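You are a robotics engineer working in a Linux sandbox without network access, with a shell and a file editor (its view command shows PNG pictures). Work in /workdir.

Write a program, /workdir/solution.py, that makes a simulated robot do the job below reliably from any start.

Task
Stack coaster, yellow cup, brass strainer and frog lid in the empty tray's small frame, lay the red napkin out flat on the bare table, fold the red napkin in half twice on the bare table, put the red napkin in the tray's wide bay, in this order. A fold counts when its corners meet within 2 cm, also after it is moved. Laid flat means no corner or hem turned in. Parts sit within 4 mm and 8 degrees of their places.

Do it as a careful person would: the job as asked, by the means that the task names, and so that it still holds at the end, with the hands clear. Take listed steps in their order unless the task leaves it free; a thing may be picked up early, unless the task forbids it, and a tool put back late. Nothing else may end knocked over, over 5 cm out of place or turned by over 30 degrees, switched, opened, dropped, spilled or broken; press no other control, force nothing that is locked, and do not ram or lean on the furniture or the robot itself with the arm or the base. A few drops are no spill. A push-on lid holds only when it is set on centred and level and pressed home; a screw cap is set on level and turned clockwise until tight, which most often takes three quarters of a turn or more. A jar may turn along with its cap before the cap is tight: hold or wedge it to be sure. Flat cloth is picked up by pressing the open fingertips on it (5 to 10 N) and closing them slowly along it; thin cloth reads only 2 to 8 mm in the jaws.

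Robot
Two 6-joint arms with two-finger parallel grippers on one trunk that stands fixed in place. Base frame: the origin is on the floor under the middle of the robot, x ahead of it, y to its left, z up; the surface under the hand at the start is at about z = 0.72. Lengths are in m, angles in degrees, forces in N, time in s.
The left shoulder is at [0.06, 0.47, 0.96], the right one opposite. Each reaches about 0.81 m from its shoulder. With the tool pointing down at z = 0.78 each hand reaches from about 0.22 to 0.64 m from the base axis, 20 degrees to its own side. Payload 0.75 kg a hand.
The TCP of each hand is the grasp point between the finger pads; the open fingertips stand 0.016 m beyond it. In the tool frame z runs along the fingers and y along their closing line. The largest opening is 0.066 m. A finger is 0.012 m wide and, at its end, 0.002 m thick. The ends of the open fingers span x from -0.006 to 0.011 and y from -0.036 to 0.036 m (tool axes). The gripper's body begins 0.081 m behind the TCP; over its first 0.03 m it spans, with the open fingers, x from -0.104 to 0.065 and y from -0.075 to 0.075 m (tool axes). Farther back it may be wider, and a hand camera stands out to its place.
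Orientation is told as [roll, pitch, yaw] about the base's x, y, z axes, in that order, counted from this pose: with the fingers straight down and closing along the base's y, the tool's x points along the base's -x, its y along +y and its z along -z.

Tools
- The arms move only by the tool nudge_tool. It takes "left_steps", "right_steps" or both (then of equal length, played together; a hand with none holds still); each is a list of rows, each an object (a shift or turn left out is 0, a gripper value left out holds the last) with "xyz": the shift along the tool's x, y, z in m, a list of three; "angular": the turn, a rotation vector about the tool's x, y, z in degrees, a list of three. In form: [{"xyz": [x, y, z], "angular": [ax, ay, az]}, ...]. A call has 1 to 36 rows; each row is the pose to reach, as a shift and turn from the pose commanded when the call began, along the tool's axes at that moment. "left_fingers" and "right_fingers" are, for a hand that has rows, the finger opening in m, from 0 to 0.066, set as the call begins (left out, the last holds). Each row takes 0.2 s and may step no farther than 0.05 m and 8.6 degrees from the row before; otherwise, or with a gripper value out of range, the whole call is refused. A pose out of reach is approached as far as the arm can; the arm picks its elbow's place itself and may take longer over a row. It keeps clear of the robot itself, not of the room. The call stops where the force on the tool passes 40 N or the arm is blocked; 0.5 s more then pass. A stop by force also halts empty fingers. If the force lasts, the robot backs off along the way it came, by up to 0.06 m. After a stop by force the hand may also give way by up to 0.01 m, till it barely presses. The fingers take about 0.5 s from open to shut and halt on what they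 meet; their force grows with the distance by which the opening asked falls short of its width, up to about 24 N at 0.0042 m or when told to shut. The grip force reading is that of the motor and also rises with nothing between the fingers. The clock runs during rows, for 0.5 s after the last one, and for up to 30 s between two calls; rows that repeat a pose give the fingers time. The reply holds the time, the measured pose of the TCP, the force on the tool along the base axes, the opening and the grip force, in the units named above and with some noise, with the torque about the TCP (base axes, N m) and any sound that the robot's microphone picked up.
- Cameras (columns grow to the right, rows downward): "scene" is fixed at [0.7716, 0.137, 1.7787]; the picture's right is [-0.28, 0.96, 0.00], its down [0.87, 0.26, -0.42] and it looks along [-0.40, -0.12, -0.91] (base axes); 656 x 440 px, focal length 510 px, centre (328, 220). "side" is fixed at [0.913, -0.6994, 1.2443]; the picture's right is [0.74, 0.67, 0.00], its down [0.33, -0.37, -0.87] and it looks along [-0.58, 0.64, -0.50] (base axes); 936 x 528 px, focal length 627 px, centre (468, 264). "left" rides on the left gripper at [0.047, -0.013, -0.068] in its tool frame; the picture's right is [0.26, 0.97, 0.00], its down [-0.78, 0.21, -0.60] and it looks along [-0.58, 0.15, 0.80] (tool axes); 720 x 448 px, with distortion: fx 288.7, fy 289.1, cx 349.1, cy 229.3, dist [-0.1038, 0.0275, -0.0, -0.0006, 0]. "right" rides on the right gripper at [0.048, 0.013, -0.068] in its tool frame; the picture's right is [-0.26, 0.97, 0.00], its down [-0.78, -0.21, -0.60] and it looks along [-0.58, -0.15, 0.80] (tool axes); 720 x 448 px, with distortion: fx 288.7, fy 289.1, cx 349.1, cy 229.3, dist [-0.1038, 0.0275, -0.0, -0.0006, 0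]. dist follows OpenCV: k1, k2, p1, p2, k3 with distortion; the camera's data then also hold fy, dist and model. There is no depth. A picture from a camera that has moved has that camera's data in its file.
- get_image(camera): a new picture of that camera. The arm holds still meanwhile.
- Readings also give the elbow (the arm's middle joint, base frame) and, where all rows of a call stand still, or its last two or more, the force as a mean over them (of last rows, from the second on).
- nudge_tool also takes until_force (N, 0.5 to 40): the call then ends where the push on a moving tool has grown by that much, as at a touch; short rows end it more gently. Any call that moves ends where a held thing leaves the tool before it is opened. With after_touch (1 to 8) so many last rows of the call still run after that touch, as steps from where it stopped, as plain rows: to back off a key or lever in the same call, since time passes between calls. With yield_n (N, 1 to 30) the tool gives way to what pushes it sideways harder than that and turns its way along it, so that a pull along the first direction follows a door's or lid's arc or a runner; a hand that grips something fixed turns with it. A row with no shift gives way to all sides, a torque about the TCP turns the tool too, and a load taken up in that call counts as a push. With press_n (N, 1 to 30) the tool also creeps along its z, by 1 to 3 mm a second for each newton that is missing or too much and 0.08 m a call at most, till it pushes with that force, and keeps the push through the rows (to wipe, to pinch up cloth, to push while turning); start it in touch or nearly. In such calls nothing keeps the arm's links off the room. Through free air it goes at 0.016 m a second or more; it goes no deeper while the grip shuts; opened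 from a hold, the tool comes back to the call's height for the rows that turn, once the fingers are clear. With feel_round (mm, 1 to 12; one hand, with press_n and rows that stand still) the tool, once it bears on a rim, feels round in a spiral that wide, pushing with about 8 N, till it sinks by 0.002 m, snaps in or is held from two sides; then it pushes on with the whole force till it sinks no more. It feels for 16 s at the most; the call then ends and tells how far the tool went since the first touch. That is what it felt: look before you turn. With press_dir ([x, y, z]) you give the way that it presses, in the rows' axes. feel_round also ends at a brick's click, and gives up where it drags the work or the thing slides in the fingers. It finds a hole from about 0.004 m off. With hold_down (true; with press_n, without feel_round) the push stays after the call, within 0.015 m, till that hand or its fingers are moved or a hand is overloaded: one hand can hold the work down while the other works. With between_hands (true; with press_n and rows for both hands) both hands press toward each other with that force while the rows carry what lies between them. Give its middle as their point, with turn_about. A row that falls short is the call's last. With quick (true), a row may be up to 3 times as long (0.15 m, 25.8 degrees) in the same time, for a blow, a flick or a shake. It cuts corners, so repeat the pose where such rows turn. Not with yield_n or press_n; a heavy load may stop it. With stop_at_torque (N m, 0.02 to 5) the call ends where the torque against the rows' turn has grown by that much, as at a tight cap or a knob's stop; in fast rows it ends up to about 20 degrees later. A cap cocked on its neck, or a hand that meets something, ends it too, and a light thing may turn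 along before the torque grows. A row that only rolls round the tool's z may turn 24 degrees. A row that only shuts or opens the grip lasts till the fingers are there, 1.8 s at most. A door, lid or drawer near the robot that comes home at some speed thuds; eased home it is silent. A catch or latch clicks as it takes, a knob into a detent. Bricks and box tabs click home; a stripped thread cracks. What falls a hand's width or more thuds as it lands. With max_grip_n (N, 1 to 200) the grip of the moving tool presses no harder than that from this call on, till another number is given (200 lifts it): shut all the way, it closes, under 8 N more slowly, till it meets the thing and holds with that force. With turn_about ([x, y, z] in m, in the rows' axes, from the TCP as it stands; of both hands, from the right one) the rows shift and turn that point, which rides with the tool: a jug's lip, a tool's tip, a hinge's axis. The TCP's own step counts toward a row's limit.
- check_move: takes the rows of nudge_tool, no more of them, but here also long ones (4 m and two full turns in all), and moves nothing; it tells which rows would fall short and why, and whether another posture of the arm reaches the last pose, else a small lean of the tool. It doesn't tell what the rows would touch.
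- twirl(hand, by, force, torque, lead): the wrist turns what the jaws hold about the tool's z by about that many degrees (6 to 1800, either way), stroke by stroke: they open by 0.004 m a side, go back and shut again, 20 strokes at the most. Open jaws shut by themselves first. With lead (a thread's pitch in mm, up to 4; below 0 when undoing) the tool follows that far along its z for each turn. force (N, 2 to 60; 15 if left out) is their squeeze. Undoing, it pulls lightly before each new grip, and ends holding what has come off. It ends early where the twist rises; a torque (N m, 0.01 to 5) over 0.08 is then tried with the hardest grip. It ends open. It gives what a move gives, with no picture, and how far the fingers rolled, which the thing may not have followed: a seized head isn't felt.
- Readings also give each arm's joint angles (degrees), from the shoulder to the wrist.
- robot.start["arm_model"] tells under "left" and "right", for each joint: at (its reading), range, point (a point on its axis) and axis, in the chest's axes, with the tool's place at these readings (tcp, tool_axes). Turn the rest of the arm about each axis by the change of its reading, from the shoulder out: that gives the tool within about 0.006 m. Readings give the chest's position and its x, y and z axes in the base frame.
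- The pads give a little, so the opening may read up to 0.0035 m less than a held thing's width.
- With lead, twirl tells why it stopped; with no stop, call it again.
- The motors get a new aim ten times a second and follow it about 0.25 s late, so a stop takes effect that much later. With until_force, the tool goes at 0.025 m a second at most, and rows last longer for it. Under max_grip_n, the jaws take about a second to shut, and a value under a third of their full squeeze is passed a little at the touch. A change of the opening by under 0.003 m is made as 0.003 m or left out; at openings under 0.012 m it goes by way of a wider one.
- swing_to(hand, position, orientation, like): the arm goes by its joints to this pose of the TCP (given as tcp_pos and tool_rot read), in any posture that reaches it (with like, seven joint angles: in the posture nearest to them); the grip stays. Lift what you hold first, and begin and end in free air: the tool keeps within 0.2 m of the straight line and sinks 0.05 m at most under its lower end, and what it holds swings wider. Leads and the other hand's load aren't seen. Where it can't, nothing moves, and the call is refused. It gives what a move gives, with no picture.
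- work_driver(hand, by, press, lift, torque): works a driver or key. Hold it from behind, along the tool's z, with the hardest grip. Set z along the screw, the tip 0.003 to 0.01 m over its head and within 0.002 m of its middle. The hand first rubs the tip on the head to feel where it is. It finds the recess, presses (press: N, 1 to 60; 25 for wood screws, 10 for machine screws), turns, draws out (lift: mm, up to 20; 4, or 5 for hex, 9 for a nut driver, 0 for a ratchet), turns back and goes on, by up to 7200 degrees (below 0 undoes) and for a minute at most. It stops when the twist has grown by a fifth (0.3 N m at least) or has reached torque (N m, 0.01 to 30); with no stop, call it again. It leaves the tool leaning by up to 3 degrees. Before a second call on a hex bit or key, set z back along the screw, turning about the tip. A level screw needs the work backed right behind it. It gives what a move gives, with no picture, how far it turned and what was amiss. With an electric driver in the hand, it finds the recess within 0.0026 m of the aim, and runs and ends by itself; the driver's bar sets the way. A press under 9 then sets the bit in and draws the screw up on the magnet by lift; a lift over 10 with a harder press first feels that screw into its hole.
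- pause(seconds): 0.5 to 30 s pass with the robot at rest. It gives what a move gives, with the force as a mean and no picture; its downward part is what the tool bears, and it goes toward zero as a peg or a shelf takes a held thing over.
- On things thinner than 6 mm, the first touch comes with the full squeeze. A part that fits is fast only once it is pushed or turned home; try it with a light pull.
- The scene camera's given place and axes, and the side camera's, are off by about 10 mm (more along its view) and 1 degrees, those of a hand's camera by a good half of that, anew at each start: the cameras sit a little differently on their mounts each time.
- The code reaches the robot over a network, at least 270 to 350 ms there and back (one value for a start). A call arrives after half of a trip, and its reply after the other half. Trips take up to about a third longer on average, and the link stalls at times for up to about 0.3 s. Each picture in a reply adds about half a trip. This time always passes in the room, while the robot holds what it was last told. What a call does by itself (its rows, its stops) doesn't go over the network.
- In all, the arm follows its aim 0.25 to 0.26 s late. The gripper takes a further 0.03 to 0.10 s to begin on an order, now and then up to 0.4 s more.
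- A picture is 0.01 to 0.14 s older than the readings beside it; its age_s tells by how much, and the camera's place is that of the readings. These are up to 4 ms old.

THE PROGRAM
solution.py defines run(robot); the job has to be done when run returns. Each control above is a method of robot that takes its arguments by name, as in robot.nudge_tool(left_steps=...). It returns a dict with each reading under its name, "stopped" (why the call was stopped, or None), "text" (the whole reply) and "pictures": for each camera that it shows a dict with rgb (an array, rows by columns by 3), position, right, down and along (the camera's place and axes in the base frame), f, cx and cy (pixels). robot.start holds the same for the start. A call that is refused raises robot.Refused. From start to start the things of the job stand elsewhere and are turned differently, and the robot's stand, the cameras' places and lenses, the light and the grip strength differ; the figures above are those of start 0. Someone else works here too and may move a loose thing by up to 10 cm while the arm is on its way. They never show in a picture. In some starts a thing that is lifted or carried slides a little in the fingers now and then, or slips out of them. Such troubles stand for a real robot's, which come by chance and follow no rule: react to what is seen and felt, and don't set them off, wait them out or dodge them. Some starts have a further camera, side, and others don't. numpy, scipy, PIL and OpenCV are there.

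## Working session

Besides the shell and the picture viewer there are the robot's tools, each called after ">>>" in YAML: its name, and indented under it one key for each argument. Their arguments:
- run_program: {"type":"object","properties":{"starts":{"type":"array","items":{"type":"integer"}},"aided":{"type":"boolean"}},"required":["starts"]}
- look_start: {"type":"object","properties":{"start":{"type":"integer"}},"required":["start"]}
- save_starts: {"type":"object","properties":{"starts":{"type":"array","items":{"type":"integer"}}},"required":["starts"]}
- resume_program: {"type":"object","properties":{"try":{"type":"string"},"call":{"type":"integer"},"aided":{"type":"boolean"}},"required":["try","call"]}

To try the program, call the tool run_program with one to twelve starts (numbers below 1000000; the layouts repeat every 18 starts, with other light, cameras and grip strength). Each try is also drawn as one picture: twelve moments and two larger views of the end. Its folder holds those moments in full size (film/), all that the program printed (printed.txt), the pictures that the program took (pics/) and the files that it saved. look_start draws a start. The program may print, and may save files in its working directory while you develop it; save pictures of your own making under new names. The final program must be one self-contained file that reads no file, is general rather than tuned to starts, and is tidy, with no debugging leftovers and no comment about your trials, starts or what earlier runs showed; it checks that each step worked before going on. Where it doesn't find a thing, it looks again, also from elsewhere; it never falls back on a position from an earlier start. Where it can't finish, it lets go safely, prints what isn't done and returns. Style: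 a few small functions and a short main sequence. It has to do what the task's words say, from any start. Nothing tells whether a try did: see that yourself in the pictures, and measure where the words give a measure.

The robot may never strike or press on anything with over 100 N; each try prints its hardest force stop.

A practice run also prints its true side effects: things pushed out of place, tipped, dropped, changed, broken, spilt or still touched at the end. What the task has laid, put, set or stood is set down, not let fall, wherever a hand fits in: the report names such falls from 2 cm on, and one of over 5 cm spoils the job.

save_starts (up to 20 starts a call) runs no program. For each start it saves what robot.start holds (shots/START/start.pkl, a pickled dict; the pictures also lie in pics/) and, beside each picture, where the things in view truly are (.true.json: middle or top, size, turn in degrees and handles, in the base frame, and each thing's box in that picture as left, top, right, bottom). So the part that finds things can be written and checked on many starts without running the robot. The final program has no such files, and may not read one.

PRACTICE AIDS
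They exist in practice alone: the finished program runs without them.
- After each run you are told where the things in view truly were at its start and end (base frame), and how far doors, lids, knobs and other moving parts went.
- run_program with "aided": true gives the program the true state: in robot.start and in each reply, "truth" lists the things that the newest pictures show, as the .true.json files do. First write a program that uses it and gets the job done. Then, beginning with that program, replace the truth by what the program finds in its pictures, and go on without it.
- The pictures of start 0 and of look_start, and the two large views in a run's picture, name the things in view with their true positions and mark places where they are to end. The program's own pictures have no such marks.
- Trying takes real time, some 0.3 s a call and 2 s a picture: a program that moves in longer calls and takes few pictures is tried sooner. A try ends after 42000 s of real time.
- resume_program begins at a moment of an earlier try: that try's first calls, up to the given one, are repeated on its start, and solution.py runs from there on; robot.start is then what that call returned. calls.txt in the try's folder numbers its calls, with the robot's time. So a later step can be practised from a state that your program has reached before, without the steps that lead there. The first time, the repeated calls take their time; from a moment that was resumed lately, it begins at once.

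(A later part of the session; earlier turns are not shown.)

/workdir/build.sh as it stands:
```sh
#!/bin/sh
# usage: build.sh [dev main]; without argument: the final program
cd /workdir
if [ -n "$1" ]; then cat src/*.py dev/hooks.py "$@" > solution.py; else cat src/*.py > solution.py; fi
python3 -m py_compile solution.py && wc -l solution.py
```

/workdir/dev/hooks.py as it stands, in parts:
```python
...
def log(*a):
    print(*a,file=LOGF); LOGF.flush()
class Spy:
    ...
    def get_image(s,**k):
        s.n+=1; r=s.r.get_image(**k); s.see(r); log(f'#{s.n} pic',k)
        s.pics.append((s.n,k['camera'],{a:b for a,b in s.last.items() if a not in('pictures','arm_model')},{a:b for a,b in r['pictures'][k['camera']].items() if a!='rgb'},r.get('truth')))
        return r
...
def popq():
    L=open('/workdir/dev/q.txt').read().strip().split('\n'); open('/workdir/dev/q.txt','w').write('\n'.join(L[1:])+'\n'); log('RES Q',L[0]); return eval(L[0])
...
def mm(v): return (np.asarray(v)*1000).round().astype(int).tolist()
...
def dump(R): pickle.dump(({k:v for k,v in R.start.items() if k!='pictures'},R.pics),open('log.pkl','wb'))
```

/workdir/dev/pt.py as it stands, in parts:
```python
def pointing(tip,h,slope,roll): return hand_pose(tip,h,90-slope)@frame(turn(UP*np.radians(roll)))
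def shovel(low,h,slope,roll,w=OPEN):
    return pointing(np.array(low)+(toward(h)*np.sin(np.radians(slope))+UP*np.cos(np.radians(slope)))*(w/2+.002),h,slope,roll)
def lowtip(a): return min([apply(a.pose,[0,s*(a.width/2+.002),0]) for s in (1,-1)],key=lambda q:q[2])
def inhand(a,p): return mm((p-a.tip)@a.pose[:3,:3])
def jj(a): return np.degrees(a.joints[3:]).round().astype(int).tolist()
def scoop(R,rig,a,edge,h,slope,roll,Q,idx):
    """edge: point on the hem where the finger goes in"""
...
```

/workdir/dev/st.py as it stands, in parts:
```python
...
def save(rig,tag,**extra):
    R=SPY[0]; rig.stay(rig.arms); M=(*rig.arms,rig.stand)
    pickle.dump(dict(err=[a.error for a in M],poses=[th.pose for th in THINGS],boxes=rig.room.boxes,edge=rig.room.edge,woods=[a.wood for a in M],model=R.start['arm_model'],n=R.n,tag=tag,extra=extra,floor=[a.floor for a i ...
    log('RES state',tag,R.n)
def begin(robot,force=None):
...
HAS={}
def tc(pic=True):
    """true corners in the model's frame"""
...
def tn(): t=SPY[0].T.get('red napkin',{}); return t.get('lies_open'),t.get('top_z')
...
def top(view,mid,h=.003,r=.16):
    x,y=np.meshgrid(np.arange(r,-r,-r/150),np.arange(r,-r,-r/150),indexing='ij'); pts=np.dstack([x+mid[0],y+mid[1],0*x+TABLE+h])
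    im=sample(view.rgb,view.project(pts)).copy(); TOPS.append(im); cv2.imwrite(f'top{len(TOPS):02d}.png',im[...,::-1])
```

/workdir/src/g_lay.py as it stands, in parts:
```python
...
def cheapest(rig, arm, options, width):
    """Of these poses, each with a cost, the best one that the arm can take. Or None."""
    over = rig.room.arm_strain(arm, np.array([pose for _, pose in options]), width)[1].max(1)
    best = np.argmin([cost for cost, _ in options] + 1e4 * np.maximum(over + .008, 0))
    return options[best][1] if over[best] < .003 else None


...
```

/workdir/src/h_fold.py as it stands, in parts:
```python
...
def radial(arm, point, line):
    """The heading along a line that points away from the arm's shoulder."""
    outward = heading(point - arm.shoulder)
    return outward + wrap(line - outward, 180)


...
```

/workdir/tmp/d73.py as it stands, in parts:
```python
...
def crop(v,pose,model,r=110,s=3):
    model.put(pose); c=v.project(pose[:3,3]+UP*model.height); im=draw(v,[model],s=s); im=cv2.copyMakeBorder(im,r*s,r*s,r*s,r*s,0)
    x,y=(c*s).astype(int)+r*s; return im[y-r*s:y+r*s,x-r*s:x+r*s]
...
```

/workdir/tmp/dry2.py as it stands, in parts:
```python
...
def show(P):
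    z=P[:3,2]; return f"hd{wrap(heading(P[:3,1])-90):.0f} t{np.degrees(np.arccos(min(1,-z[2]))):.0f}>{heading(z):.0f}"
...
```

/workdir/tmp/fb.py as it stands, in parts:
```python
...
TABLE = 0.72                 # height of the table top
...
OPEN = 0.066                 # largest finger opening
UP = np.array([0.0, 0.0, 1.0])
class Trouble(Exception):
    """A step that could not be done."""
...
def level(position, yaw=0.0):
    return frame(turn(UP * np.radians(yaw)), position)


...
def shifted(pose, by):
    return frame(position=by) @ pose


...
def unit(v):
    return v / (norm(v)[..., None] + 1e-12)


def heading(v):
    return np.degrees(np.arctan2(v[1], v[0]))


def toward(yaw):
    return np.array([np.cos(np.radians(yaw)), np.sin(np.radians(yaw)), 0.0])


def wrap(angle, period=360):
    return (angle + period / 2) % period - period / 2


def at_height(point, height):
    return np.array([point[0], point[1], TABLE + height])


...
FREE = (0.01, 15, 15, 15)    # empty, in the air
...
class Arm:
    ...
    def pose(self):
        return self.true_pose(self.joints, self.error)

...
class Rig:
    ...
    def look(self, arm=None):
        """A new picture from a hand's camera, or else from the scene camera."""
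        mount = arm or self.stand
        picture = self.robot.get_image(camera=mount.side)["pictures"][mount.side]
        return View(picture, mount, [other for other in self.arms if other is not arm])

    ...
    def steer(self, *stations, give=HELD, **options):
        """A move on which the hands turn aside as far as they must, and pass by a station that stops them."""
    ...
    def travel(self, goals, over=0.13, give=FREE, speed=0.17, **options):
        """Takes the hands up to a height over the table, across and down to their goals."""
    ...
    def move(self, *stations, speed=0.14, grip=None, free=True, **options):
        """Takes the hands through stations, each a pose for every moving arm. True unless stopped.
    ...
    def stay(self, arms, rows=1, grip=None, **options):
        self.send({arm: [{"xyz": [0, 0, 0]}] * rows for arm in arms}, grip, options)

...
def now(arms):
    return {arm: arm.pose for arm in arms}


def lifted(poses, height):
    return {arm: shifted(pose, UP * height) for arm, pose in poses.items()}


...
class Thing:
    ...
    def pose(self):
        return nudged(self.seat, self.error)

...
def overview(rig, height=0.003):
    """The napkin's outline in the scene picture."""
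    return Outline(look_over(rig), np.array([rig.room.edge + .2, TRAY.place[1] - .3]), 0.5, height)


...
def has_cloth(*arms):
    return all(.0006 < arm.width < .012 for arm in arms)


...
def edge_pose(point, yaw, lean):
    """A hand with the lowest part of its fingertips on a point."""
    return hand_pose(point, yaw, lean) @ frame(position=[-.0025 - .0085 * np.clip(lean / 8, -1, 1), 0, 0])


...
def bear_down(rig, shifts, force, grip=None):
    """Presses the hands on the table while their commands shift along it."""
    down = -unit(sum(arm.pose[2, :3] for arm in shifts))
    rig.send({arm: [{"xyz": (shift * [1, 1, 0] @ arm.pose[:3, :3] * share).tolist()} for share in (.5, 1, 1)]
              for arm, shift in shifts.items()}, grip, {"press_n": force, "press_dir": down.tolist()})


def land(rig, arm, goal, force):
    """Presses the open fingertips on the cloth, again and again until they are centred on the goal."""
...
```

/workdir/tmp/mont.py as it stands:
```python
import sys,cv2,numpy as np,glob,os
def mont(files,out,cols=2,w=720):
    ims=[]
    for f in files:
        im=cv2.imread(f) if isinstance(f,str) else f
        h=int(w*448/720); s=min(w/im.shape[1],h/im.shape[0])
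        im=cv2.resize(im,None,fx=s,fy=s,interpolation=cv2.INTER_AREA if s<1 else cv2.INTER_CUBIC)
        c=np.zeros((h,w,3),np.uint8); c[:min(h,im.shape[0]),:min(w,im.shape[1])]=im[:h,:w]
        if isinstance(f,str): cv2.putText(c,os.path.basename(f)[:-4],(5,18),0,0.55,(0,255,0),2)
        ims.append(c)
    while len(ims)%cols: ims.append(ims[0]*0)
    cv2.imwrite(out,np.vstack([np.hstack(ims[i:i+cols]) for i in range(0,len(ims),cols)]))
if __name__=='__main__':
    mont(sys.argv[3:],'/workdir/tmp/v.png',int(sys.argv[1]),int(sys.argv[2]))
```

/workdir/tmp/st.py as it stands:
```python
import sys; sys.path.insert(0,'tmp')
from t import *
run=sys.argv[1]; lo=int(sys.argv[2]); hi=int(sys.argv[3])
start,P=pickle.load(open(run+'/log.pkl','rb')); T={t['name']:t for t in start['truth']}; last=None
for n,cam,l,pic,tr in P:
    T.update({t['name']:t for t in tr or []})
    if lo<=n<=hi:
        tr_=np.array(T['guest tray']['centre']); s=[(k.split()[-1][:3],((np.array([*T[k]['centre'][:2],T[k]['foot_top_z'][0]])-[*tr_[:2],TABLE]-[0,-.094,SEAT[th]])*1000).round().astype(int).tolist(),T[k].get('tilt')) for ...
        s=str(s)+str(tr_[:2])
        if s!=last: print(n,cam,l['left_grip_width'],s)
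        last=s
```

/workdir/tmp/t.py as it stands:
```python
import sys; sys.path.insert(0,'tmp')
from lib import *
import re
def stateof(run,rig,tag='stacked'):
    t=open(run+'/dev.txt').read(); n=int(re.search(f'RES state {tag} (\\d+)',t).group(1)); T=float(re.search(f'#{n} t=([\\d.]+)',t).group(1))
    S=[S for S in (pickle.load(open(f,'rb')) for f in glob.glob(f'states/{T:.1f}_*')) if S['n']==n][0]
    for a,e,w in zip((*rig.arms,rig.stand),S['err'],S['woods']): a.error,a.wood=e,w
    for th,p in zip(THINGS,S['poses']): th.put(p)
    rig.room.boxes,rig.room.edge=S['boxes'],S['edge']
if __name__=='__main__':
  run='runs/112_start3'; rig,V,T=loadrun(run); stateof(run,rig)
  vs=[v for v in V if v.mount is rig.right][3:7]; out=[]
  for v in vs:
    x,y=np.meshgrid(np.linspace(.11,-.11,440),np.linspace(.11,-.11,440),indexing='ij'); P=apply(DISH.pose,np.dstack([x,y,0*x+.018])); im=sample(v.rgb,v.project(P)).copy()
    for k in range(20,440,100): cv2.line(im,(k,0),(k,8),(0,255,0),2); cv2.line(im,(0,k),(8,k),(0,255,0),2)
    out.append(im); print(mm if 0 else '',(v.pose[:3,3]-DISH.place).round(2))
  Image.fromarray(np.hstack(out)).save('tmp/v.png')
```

```bash
cd /workdir; ls -la runs/176_start78 | head; cat runs/176_start78/printed.txt; cat res.sh v4.sh; ls runs | tail -5
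```

```text
total 1528
drwxr-xr-x   4 agent agent    4096 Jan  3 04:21 .
drwxr-xr-x 264 agent agent   12288 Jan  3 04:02 ..
-rw-r--r--   1 agent agent    8742 Jan  1  1970 calls.txt
drwxr-xr-x   2 agent agent    4096 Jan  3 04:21 film
-rw-r--r--   1 agent agent 1427295 Jan  1  1970 film.png
drwxr-xr-x   2 agent agent   12288 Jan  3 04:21 pics
-rw-r--r--   1 agent agent     100 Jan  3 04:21 printed.txt
-rw-r--r--   1 agent agent   83235 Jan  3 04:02 solution.py
Not done: lay out and fold the napkin; put the napkin in the tray. Reason: the corners do not meet.
#!/bin/sh
# res.sh N [pattern of pics] [n pics per run] [cols] [width]: results of the last N runs
cd /workdir; f=""
for r in $(ls -d runs/* | tail -$1); do echo $r; grep -E "^RES|Error|Trouble" $r/dev.txt $r/printed.txt -h | cut -c1-220; f="$f $(ls $r/pics/*.png | grep -E "${2:-side|left|right}" | tail -${3:-3})"; done
python3 tmp/mont.py ${4:-3} ${5:-480} $f
#!/bin/sh
# v4.sh NRUNS [grep pattern] [size]: RES lines; all top views of each run in one row
cd /workdir; date; R=$(ls runs | tail -$1); for r in $R; do echo $r; grep -E "^RES ${2:-[^ ]}" runs/$r/dev.txt | grep -v -E "RES (state|Q)" | cut -c5-220; done
python3 - ${3:-240} $R <<'P'
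import sys,glob
from PIL import Image,ImageDraw
s=int(sys.argv[1]); R=sys.argv[2:]; T=[sorted(glob.glob(f'runs/{r}/top*.png'))[-4:] for r in R]; n=max(1,max(map(len,T))); per=2 if len(R)>4 else 1
W=Image.new('RGB',(s*n*per,s*((len(R)+per-1)//per)))
for i,(r,t) in enumerate(zip(R,T)):
    x,y=i%per*n*s,i//per*s
    for j,f in enumerate(t): W.paste(Image.open(f).resize((s,s)),(x+s*j,y))
    ImageDraw.Draw(W).text((x+3,y+3),r,fill=(0,255,255))
W.save('tmp/v.png')
P
172_start77
173_start77
174_start77
175_start77
176_start78
```

```bash
cd /workdir; cat > dev/x32.py <<'E'
def ruck(R,rig,pts,Q,idx):
    """pts: arm -> (point, along hem)"""
    w=Q.get('w',.04); goals={}
    for a,(p,u) in pts.items():
        y=radial(a,p,heading(u)+90)
        goals[a]=cheapest(rig,a,[(abs(l-15)+2*abs(t),edge_pose(p,y+t,l)) for l in range(-40,51,5) for t in range(-30,31,5)],w+.008)
    log('RES ruck',[show(g) for g in goals.values()]); c0=tc(False)
    rig.travel(lifted(goals,.04),over=.1,grip=w,max_grip_n=200)
    for a in goals: land(rig,a,goals[a],8)
    for n in np.arange(w-.008,Q.get('w1',0)+.01,-.0119): bear_down(rig,{a:(goals[a][:3,3]-a.tip)*.8 for a in goals},8,n)
    rig.stay(list(goals),grip=Q.get('w1',0)); c=tc(); log('RES  shut',[a.width for a in goals],mm((c-c0)[idx]))
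    rig.move({a:shifted(a.pose,UP*.006) for a in goals},speed=.04,free=False)
    rig.stay(list(goals),grip=.03); rig.steer(lifted(now(list(goals)),.05),give=FREE,speed=.08)
    c=tc(); log('RES  left',mm((c-c0)[idx]),tn())
def run(robot):
    Q=popq(); R,rig,tag,X=begin(robot); HAS.update(rig=rig,o1=X.get('o1'))
    try:
        c=c0=tc(); o=HAS['o1']; near={rig.left:o[0],rig.right:o[2]}; far={rig.left:o[1],rig.right:o[3]}; S={rig.left:1,rig.right:-1}
        log('RES corners',mm(c[o]-[0,0,TABLE]))
        e=Q.get('e',.028); slope=Q.get('slope',40); G={}; H={}; U={a:unit((c[near[a]]-c[far[a]])*[1,1,0]) for a in S}; IN={a:np.cross(UP,U[a])*S[a] for a in S}
        ruck(R,rig,{a:(at_height(c[far[a]]+U[a]*e+IN[a]*Q.get('inset',.01),.002),U[a]) for a in S},Q,[o[1],o[3]])
        c1=tc(False)
        for a,s in S.items():
            G[a]=at_height(c[far[a]]+U[a]*(e+Q.get('de',0)),0); H[a]=wrap(heading(U[a])+s*(90-Q.get('a',5)))
        rig.travel({a:shovel(G[a]-toward(H[a])*.012+UP*.05,H[a],slope,-90*S[a]) for a in S},over=.14,grip=OPEN)
        for a in S: R.get_image(camera=a.side)
        for a in S: scoop(R,rig,a,G[a],H[a],slope,-90*S[a],Q,[far[a]])
        if not has_cloth(*rig.arms): raise Trouble('no cloth')
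        c=tc(False); way=[]; p0={a:a.tip for a in S}; p1={}
        for a in S:
            v=(c[far[a]]-a.tip)@a.pose[:3,:3]; p1[a]=at_height(c[near[a]],Q.get('z',.008))-U[a]*(abs(v[0])+Q.get('short',0))+IN[a]*abs(v[2])
        for k,(s,z) in enumerate(Q.get('path',[(.12,.05),(.3,.09),(.5,.115),(.68,.108),(.83,.085),(.94,.052),(.99,.025),(1,0)])):
            t=min(1,(k+1)/7)
            way.append({a:pointing(at_height(p0[a]+(p1[a]-p0[a])*s,max(z*Q.get('zk',.9),p1[a][2]-TABLE)),H[a]+(-S[a]*Q.get('h1',85)-H[a])*t,slope+(Q.get('s1',75)-slope)*t,(-90+180*t)*S[a]) for a in S})
        rig.steer(*way[:3],speed=.07); c=tc(); log('RES mid',[jj(a) for a in S],mm((c-c0)[[o[0],o[2]]]),[inhand(a,c[far[a]]) for a in S])
        rig.steer(*way[3:-1],speed=.07); c=tc(); log('RES low',[jj(a) for a in S],mm((c-c0)[[o[0],o[2]]]),[show(a.pose) for a in S])
        rig.steer(way[-1],speed=.03); c=tc(); log('RES down',[mm(a.tip-p1[a]) for a in S],[mm(c[far[a]]-c[near[a]]) for a in S],[inhand(a,c[far[a]]) for a in S]); R.get_image(camera='left')
        rig.stay(rig.arms,grip=Q.get('open',.02)); c=tc(); log('RES open',[mm(c[far[a]]-c[near[a]]) for a in S])
        rig.steer({a:shifted(a.pose,UP*.04+[0,S[a]*Q.get('out',.015),0]) for a in S},speed=.04); rig.steer(lifted(now(rig.arms),.05),give=FREE)
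        ol=overview(rig); c=tc(); log('RES F1',[mm(c[far[a]]-c[near[a]]) for a in S],'B',mm((c-c0)[[o[0],o[2]]]),tn()); top(rig.look(),ol.middle); save(rig,'t1',o1=o)
    except Trouble as e: log('RES Trouble',e); tc()
    except Exception: log('RES Error',traceback.format_exc()[-600:])
    dump(R)
E
./build.sh dev/st.py dev/pt.py dev/x32.py; echo "dict(zc=.001)" > dev/q.txt
```

```text
1932 solution.py
```

>>> resume_program:
  try: "runs/167_start77"
  call: 193
  aided: true

```text
start 77: the program ran to its end; ended at 419 s after 43 calls; force stops 0; side effects: guest napkin is still touched; picture: runs/177_start77/film.png
truly, at the start (base frame, m): wooden coaster middle [0.535, 0.364, 0.728], turned 6.0 degrees; yellow guest cup middle [0.655, 0.22, 0.745], turned 102.0 degrees; brass strainer middle [0.438, 0.171, 0.736], turned 28.0 degrees; frog lid middle [0.332, 0.219, 0.737], turned -62.0 degrees; red napkin middle [0.416, -0.261, 0.738], its own corners [[0.35, -0.178, 0.749], [0.328, -0.314, 0.748], [0.483, -0.345, 0.725], [0.498, -0.195, 0.73]], 31% lying open; bare table top [0.493, 0.14, 0.72], turned -90.0 degrees; tray's wide bay top [0.385, 0.464, 0.726], turned -90.0 degrees; guest tray middle [0.385, 0.42, 0.728], turned -90.0 degrees; bamboo dish middle [0.419, -0.262, 0.731], turned -97.0 degrees; spare wooden slat middle [0.692, 0.485, 0.886], turned -90.0 degrees; white tea cup middle [0.702, 0.558, 0.872], turned 145.0 degrees; purple-banded tea cup middle [0.665, 0.635, 0.876], turned 171.0 degrees; white-rimmed tasting cup middle [0.795, 0.253, 0.754], turned -160.0 degrees
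truly, at the end (base frame, m): wooden coaster middle [0.385, 0.326, 0.734], turned 90.0 degrees; yellow guest cup middle [0.386, 0.325, 0.765], turned 50.0 degrees; brass strainer middle [0.385, 0.324, 0.784], turned 41.0 degrees; frog lid middle [0.385, 0.323, 0.811], turned -25.0 degrees; red napkin middle [0.414, 0.031, 0.725], its own corners [[0.547, 0.169, 0.725], [0.279, 0.161, 0.724], [0.294, -0.117, 0.722], [0.521, -0.053, 0.756]], 87% lying open; bare table top [0.493, 0.14, 0.72], turned -90.0 degrees; tray's wide bay top [0.385, 0.464, 0.726], turned -90.0 degrees; bamboo dish middle [0.419, -0.262, 0.731], turned -97.0 degrees; moss-glazed tasting cup middle [0.799, 0.069, 0.754], turned 150.0 degrees; guest tray middle [0.385, 0.42, 0.728], turned -90.0 degrees; wooden tea tray middle [0.815, 0.115, 0.73], turned -91.0 degrees; black tasting cup middle [0.824, -0.03, 0.756], turned 125.0 degrees; white-rimmed tasting cup middle [0.795, 0.253, 0.754], turned -160.0 degrees; tea serving jug middle [0.813, -0.169, 0.764], turned -130.0 degrees; pitted tasting cup middle [0.827, 0.157, 0.756], turned 175.0 degrees; gift box middle [0.62, -0.43, 0.768], turned -85.0 degrees
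```

```bash
cd /workdir; ./res.sh 1 'side|left|right' 12 4 400
```

```text
runs/177_start77
RES Q dict(zc=.001)
RES corners [[267, 160, 4], [534, 182, 5], [281, -110, 6], [544, -91, 3]]
RES ruck ['hd-85 t15>-85', 'hd-266 t25>94']
RES  shut [0.0027, 0.0036] [[-19, 2, -5], [-7, 5, -2]]
RES  left [[-3, 2, -3], [-3, 0, 1]] (0.9, 0.737)
RES scoop l [-13.5, -0.1, 2.5] ([6.5, -1.1, 2.3], [[1, -2, 1]]) ([23.6, -0.1, 1.9], [[-1, -15, 10]])
RES   w 0.0 tip [47, 1, 29] moved [[13, -11, 6]] in [[-37, 42, -17]] [72, 50, -28]
RES scoop r [-12.3, -0.5, 1.3] ([10.3, -0.2, 1.7], [[-13, 9, 5]]) ([25.4, -0.8, 1.4], [[-14, 23, 6]])
RES   w 0.0016 tip [48, -3, 28] moved [[-20, 44, 32]] in [[-9, 4, -9]] [61, 53, -17]
RES Trouble no cloth
```

View /workdir/tmp/v.png

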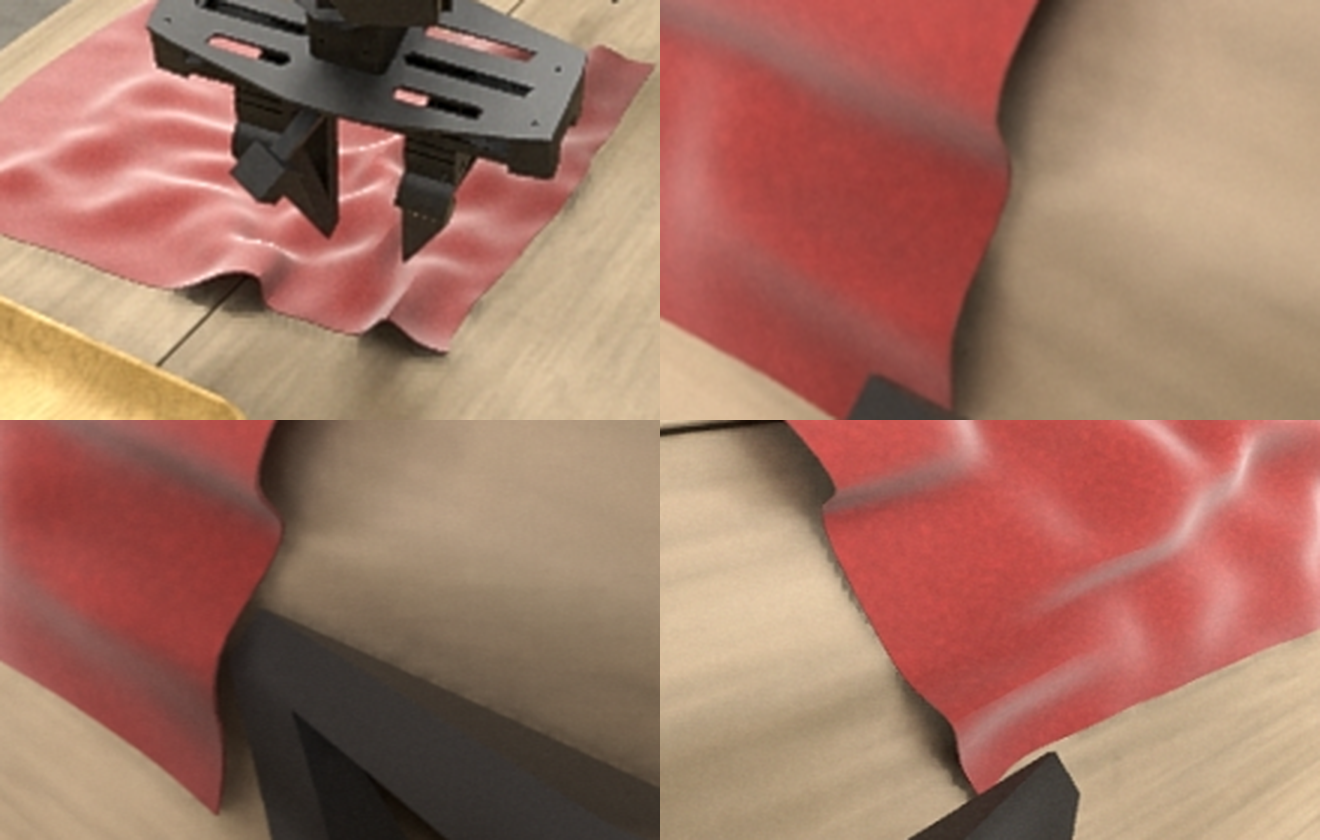

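```bash
cd /workdir; python3 - <<'E'
from PIL import Image
p='runs/177_start77/pics/'
ims=[Image.open(p+'249_side.png').crop((440,280,660,420)).resize((660,420),Image.LANCZOS),Image.open(p+'253_left.png').crop((380,60,600,200+0)).resize((660,420),Image.LANCZOS),
Image.open(p+'259_left.png').crop((340,90,620,300)).resize((660,420),Image.LANCZOS),Image.open(p+'254_right.png').crop((100,60,380,260)).resize((660,420),Image.LANCZOS)]
W=Image.new('RGB',(1320,840))
for i,m in enumerate(ims): W.paste(m,(i%2*660,i//2*420))
W.save('tmp/v.png')
E
```

```text
(no output)
```

View /workdir/tmp/v.png

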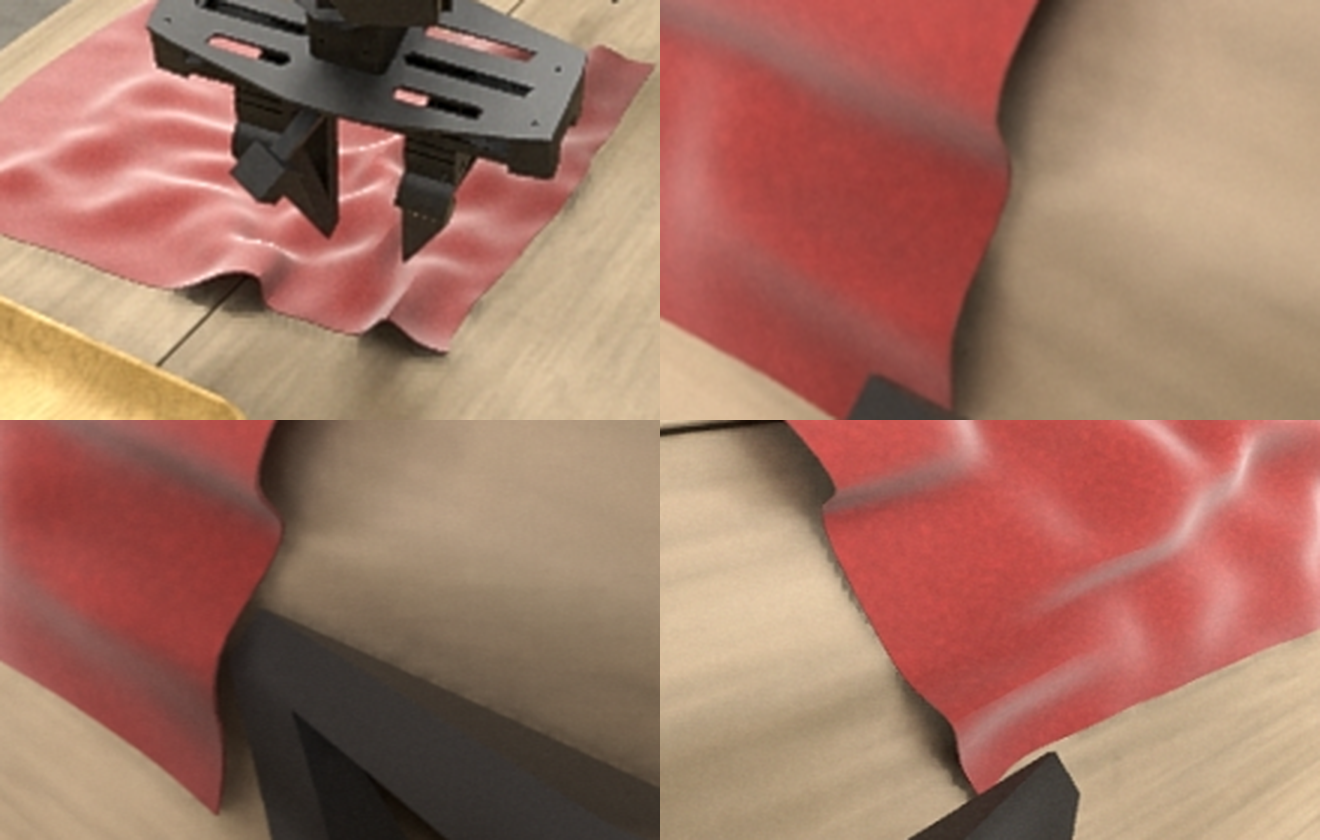

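```bash
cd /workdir
python3 - <<'E'
s=open('dev/x32.py').read()
s=s[:s.index('def run(')]
s+='''
def trial(R,rig,a,i,u,S,T):
    c0=tc(False); edge=at_height(c0[i]+u*T['e'],0); hn=wrap(heading(u)+S*90); h=hn+S*T.get('skew',0); A=level([0,0,0],hn)[:3,:3]; go=hn+S*T.get('go',T.get('skew',0))
    def F(d,z,s,side=0): return {a:shovel(edge+toward(go)*d/1000+u*side/1000+UP*z/1000,h,s,-90*S)}
    W=T['way']; s0=W[0][0][2]
    rig.travel(F(-12,40,s0),over=.08,grip=OPEN); rig.move(F(-10,12,s0),speed=.04); rig.move(F(-8,W[0][0][1],s0),speed=.02,free=False); L=[]
    for leg in W:
        rig.move(*[F(*w) for w in leg],speed=T.get('speed',.05),free=False); R.get_image(camera=a.side); c=tc(False); L.append((mm((lowtip(a)-edge)@A),mm((c[i]-c0[i])@A+[0,0,c0[i][2]-TABLE])))
    log('RES',a.side[0],T); log('RES   z0',mm(c0[i][2]-TABLE),*L)
    rig.stay([a],grip=0,max_grip_n=200); R.get_image(camera=a.side); c=tc(False); log('RES   w',a.width,'in',inhand(a,c[i]))
    rig.move({a:shifted(a.pose,-toward(hn)*.03)},speed=.05,free=False); rig.stay([a],grip=.025)
    rig.move({a:shifted(a.pose,-toward(hn)*.04+UP*.02)},speed=.06); R.get_image(camera=a.side); log('RES   after',mm((tc(False)[i]-c0[i])@A))
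def run(robot):
    Q=popq(); R,rig,tag,X=begin(robot); HAS.update(rig=rig,o1=X.get('o1'))
    try:
        o=HAS['o1']; near={rig.left:o[0],rig.right:o[2]}; far={rig.left:o[1],rig.right:o[3]}; S={rig.left:1,rig.right:-1}; c=tc()
        U={a:unit((c[near[a]]-c[far[a]])*[1,1,0]) for a in S}; IN={a:np.cross(UP,U[a])*S[a] for a in S}
        if 'ruck' in Q: ruck(R,rig,{a:(at_height(c[far[a]]+U[a]*Q['ruck']+IN[a]*.01,.002),U[a]) for a in S},Q,[o[1],o[3]])
        for T in TR[Q['set']]:
            for a in S: trial(R,rig,a,far[a],U[a],S[a],T)
    except Trouble as e: log('RES Trouble',e); tc()
    except Exception: log('RES Error',traceback.format_exc()[-600:])
    dump(R)
TR={1:[dict(e=.012,way=[[(20,-1,62)],[(24,8,55),(28,22,36)],[(48,8,33)]]),
       dict(e=.012,way=[[(12,.5,30)],[(20,16,30)],[(40,4,30)]]),
       dict(e=.03,way=[[(22,.5,32)],[(22,.5,32,-22)],[(28,.5,32,-22)]])]}
'''
open('dev/x33.py','w').write(s)
E
./build.sh dev/st.py dev/pt.py dev/x33.py; echo "dict(set=1)" > dev/q.txt
```

```text
1929 solution.py
```

>>> resume_program:
  try: "runs/167_start77"
  call: 193
  aided: true

```text
start 77: the program ran to its end; ended at 467 s after 91 calls; force stops 0; side effects: none; picture: runs/178_start77/film.png
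truly, at the start (base frame, m): wooden coaster middle [0.535, 0.364, 0.728], turned 6.0 degrees; yellow guest cup middle [0.655, 0.22, 0.745], turned 102.0 degrees; brass strainer middle [0.438, 0.171, 0.736], turned 28.0 degrees; frog lid middle [0.332, 0.219, 0.737], turned -62.0 degrees; red napkin middle [0.416, -0.261, 0.738], its own corners [[0.35, -0.178, 0.749], [0.328, -0.314, 0.748], [0.483, -0.345, 0.725], [0.498, -0.195, 0.73]], 31% lying open; bare table top [0.493, 0.14, 0.72], turned -90.0 degrees; tray's wide bay top [0.385, 0.464, 0.726], turned -90.0 degrees; guest tray middle [0.385, 0.42, 0.728], turned -90.0 degrees; bamboo dish middle [0.419, -0.262, 0.731], turned -97.0 degrees; spare wooden slat middle [0.692, 0.485, 0.886], turned -90.0 degrees; white tea cup middle [0.702, 0.558, 0.872], turned 145.0 degrees; purple-banded tea cup middle [0.665, 0.635, 0.876], turned 171.0 degrees; white-rimmed tasting cup middle [0.795, 0.253, 0.754], turned -160.0 degrees
truly, at the end (base frame, m): wooden coaster middle [0.385, 0.326, 0.734], turned 90.0 degrees; yellow guest cup middle [0.386, 0.325, 0.765], turned 50.0 degrees; brass strainer middle [0.385, 0.324, 0.784], turned 41.0 degrees; frog lid middle [0.385, 0.323, 0.811], turned -25.0 degrees; red napkin middle [0.415, 0.03, 0.725], its own corners [[0.551, 0.129, 0.725], [0.276, 0.155, 0.723], [0.308, -0.123, 0.722], [0.562, -0.023, 0.721]], 80% lying open; bare table top [0.493, 0.14, 0.72], turned -90.0 degrees; tray's wide bay top [0.385, 0.464, 0.726], turned -90.0 degrees; bamboo dish middle [0.419, -0.262, 0.731], turned -97.0 degrees; white-rimmed tasting cup middle [0.795, 0.253, 0.754], turned -160.0 degrees; moss-glazed tasting cup middle [0.799, 0.069, 0.754], turned 150.0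 degrees; tea serving jug middle [0.813, -0.169, 0.764], turned -130.0 degrees; wooden tea tray middle [0.815, 0.115, 0.73], turned -91.0 degrees; black tasting cup middle [0.824, -0.03, 0.756], turned 125.0 degrees; guest tray middle [0.385, 0.42, 0.728], turned -90.0 degrees; pitted tasting cup middle [0.827, 0.157, 0.756], turned 175.0 degrees; gift box middle [0.62, -0.43, 0.768], turned -85.0 degrees
truly, parts that move: tea scale tare button slides from 0 (shut) to 2 (open) mm: -0 at the start, -0 to -0 on the way, -0 at the end
```

```bash
cd /workdir; ./res.sh 1 'left|right' 30 5 320
```

```text
runs/178_start77
RES Q dict(set=1)
RES l {'e': 0.012, 'way': [[(20, -1, 62)], [(24, 8, 55), (28, 22, 36)], [(48, 8, 33)]]}
RES   z0 5 ([9, 8, 2], [13, 2, 9]) ([24, -1, 17], [18, 0, 6]) ([47, -1, 7], [18, 0, 6])
RES   w 0.0 in [-12, 52, -24]
RES   after [18, 0, 1]
RES r {'e': 0.012, 'way': [[(20, -1, 62)], [(24, 8, 55), (28, 22, 36)], [(48, 8, 33)]]}
RES   z0 3 ([21, -2, 1], [27, -2, 0]) ([27, 3, 13], [21, -4, 1]) ([51, 3, 8], [21, -4, 1])
RES   w 0.0 in [-16, -58, -23]
RES   after [21, -4, -2]
RES l {'e': 0.012, 'way': [[(12, 0.5, 30)], [(20, 16, 30)], [(40, 4, 30)]]}
RES   z0 6 ([7, 5, 2], [11, 0, 7]) ([21, 0, 13], [29, -4, 17]) ([41, 1, 4], [51, -2, 1])
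RES   w 0.0 in [-13, 32, -17]
RES   after [28, 4, 8]
RES r {'e': 0.012, 'way': [[(12, 0.5, 30)], [(20, 16, 30)], [(40, 4, 30)]]}
RES   z0 1 ([11, 2, 0], [25, 6, 2]) ([16, 2, 8], [26, 9, 12]) ([38, 1, 3], [48, 13, 0])
RES   w 0.0 in [-12, -45, -14]
RES   after [21, 0, 0]
RES l {'e': 0.03, 'way': [[(22, 0.5, 32)], [(22, 0.5, 32, -22)], [(28, 0.5, 32, -22)]]}
RES   z0 14 ([11, 14, 2], [31, 4, 3]) ([21, 24, 2], [35, 4, 1]) ([25, 28, 2], [37, 3, 1])
RES   w 0.0 in [-11, 32, -6]
RES   after [22, 7, -10]
RES r {'e': 0.03, 'way': [[(22, 0.5, 32)], [(22, 0.5, 32, -22)], [(28, 0.5, 32, -22)]]}
RES   z0 1 ([23, 1, 1], [31, 2, 2]) ([22, -23, 1], [27, -20, 8]) ([28, -23, 1], [33, -21, 8])
RES   w 0.0 in [-26, -33, 1]
RES   after [31, -19, 0]
```

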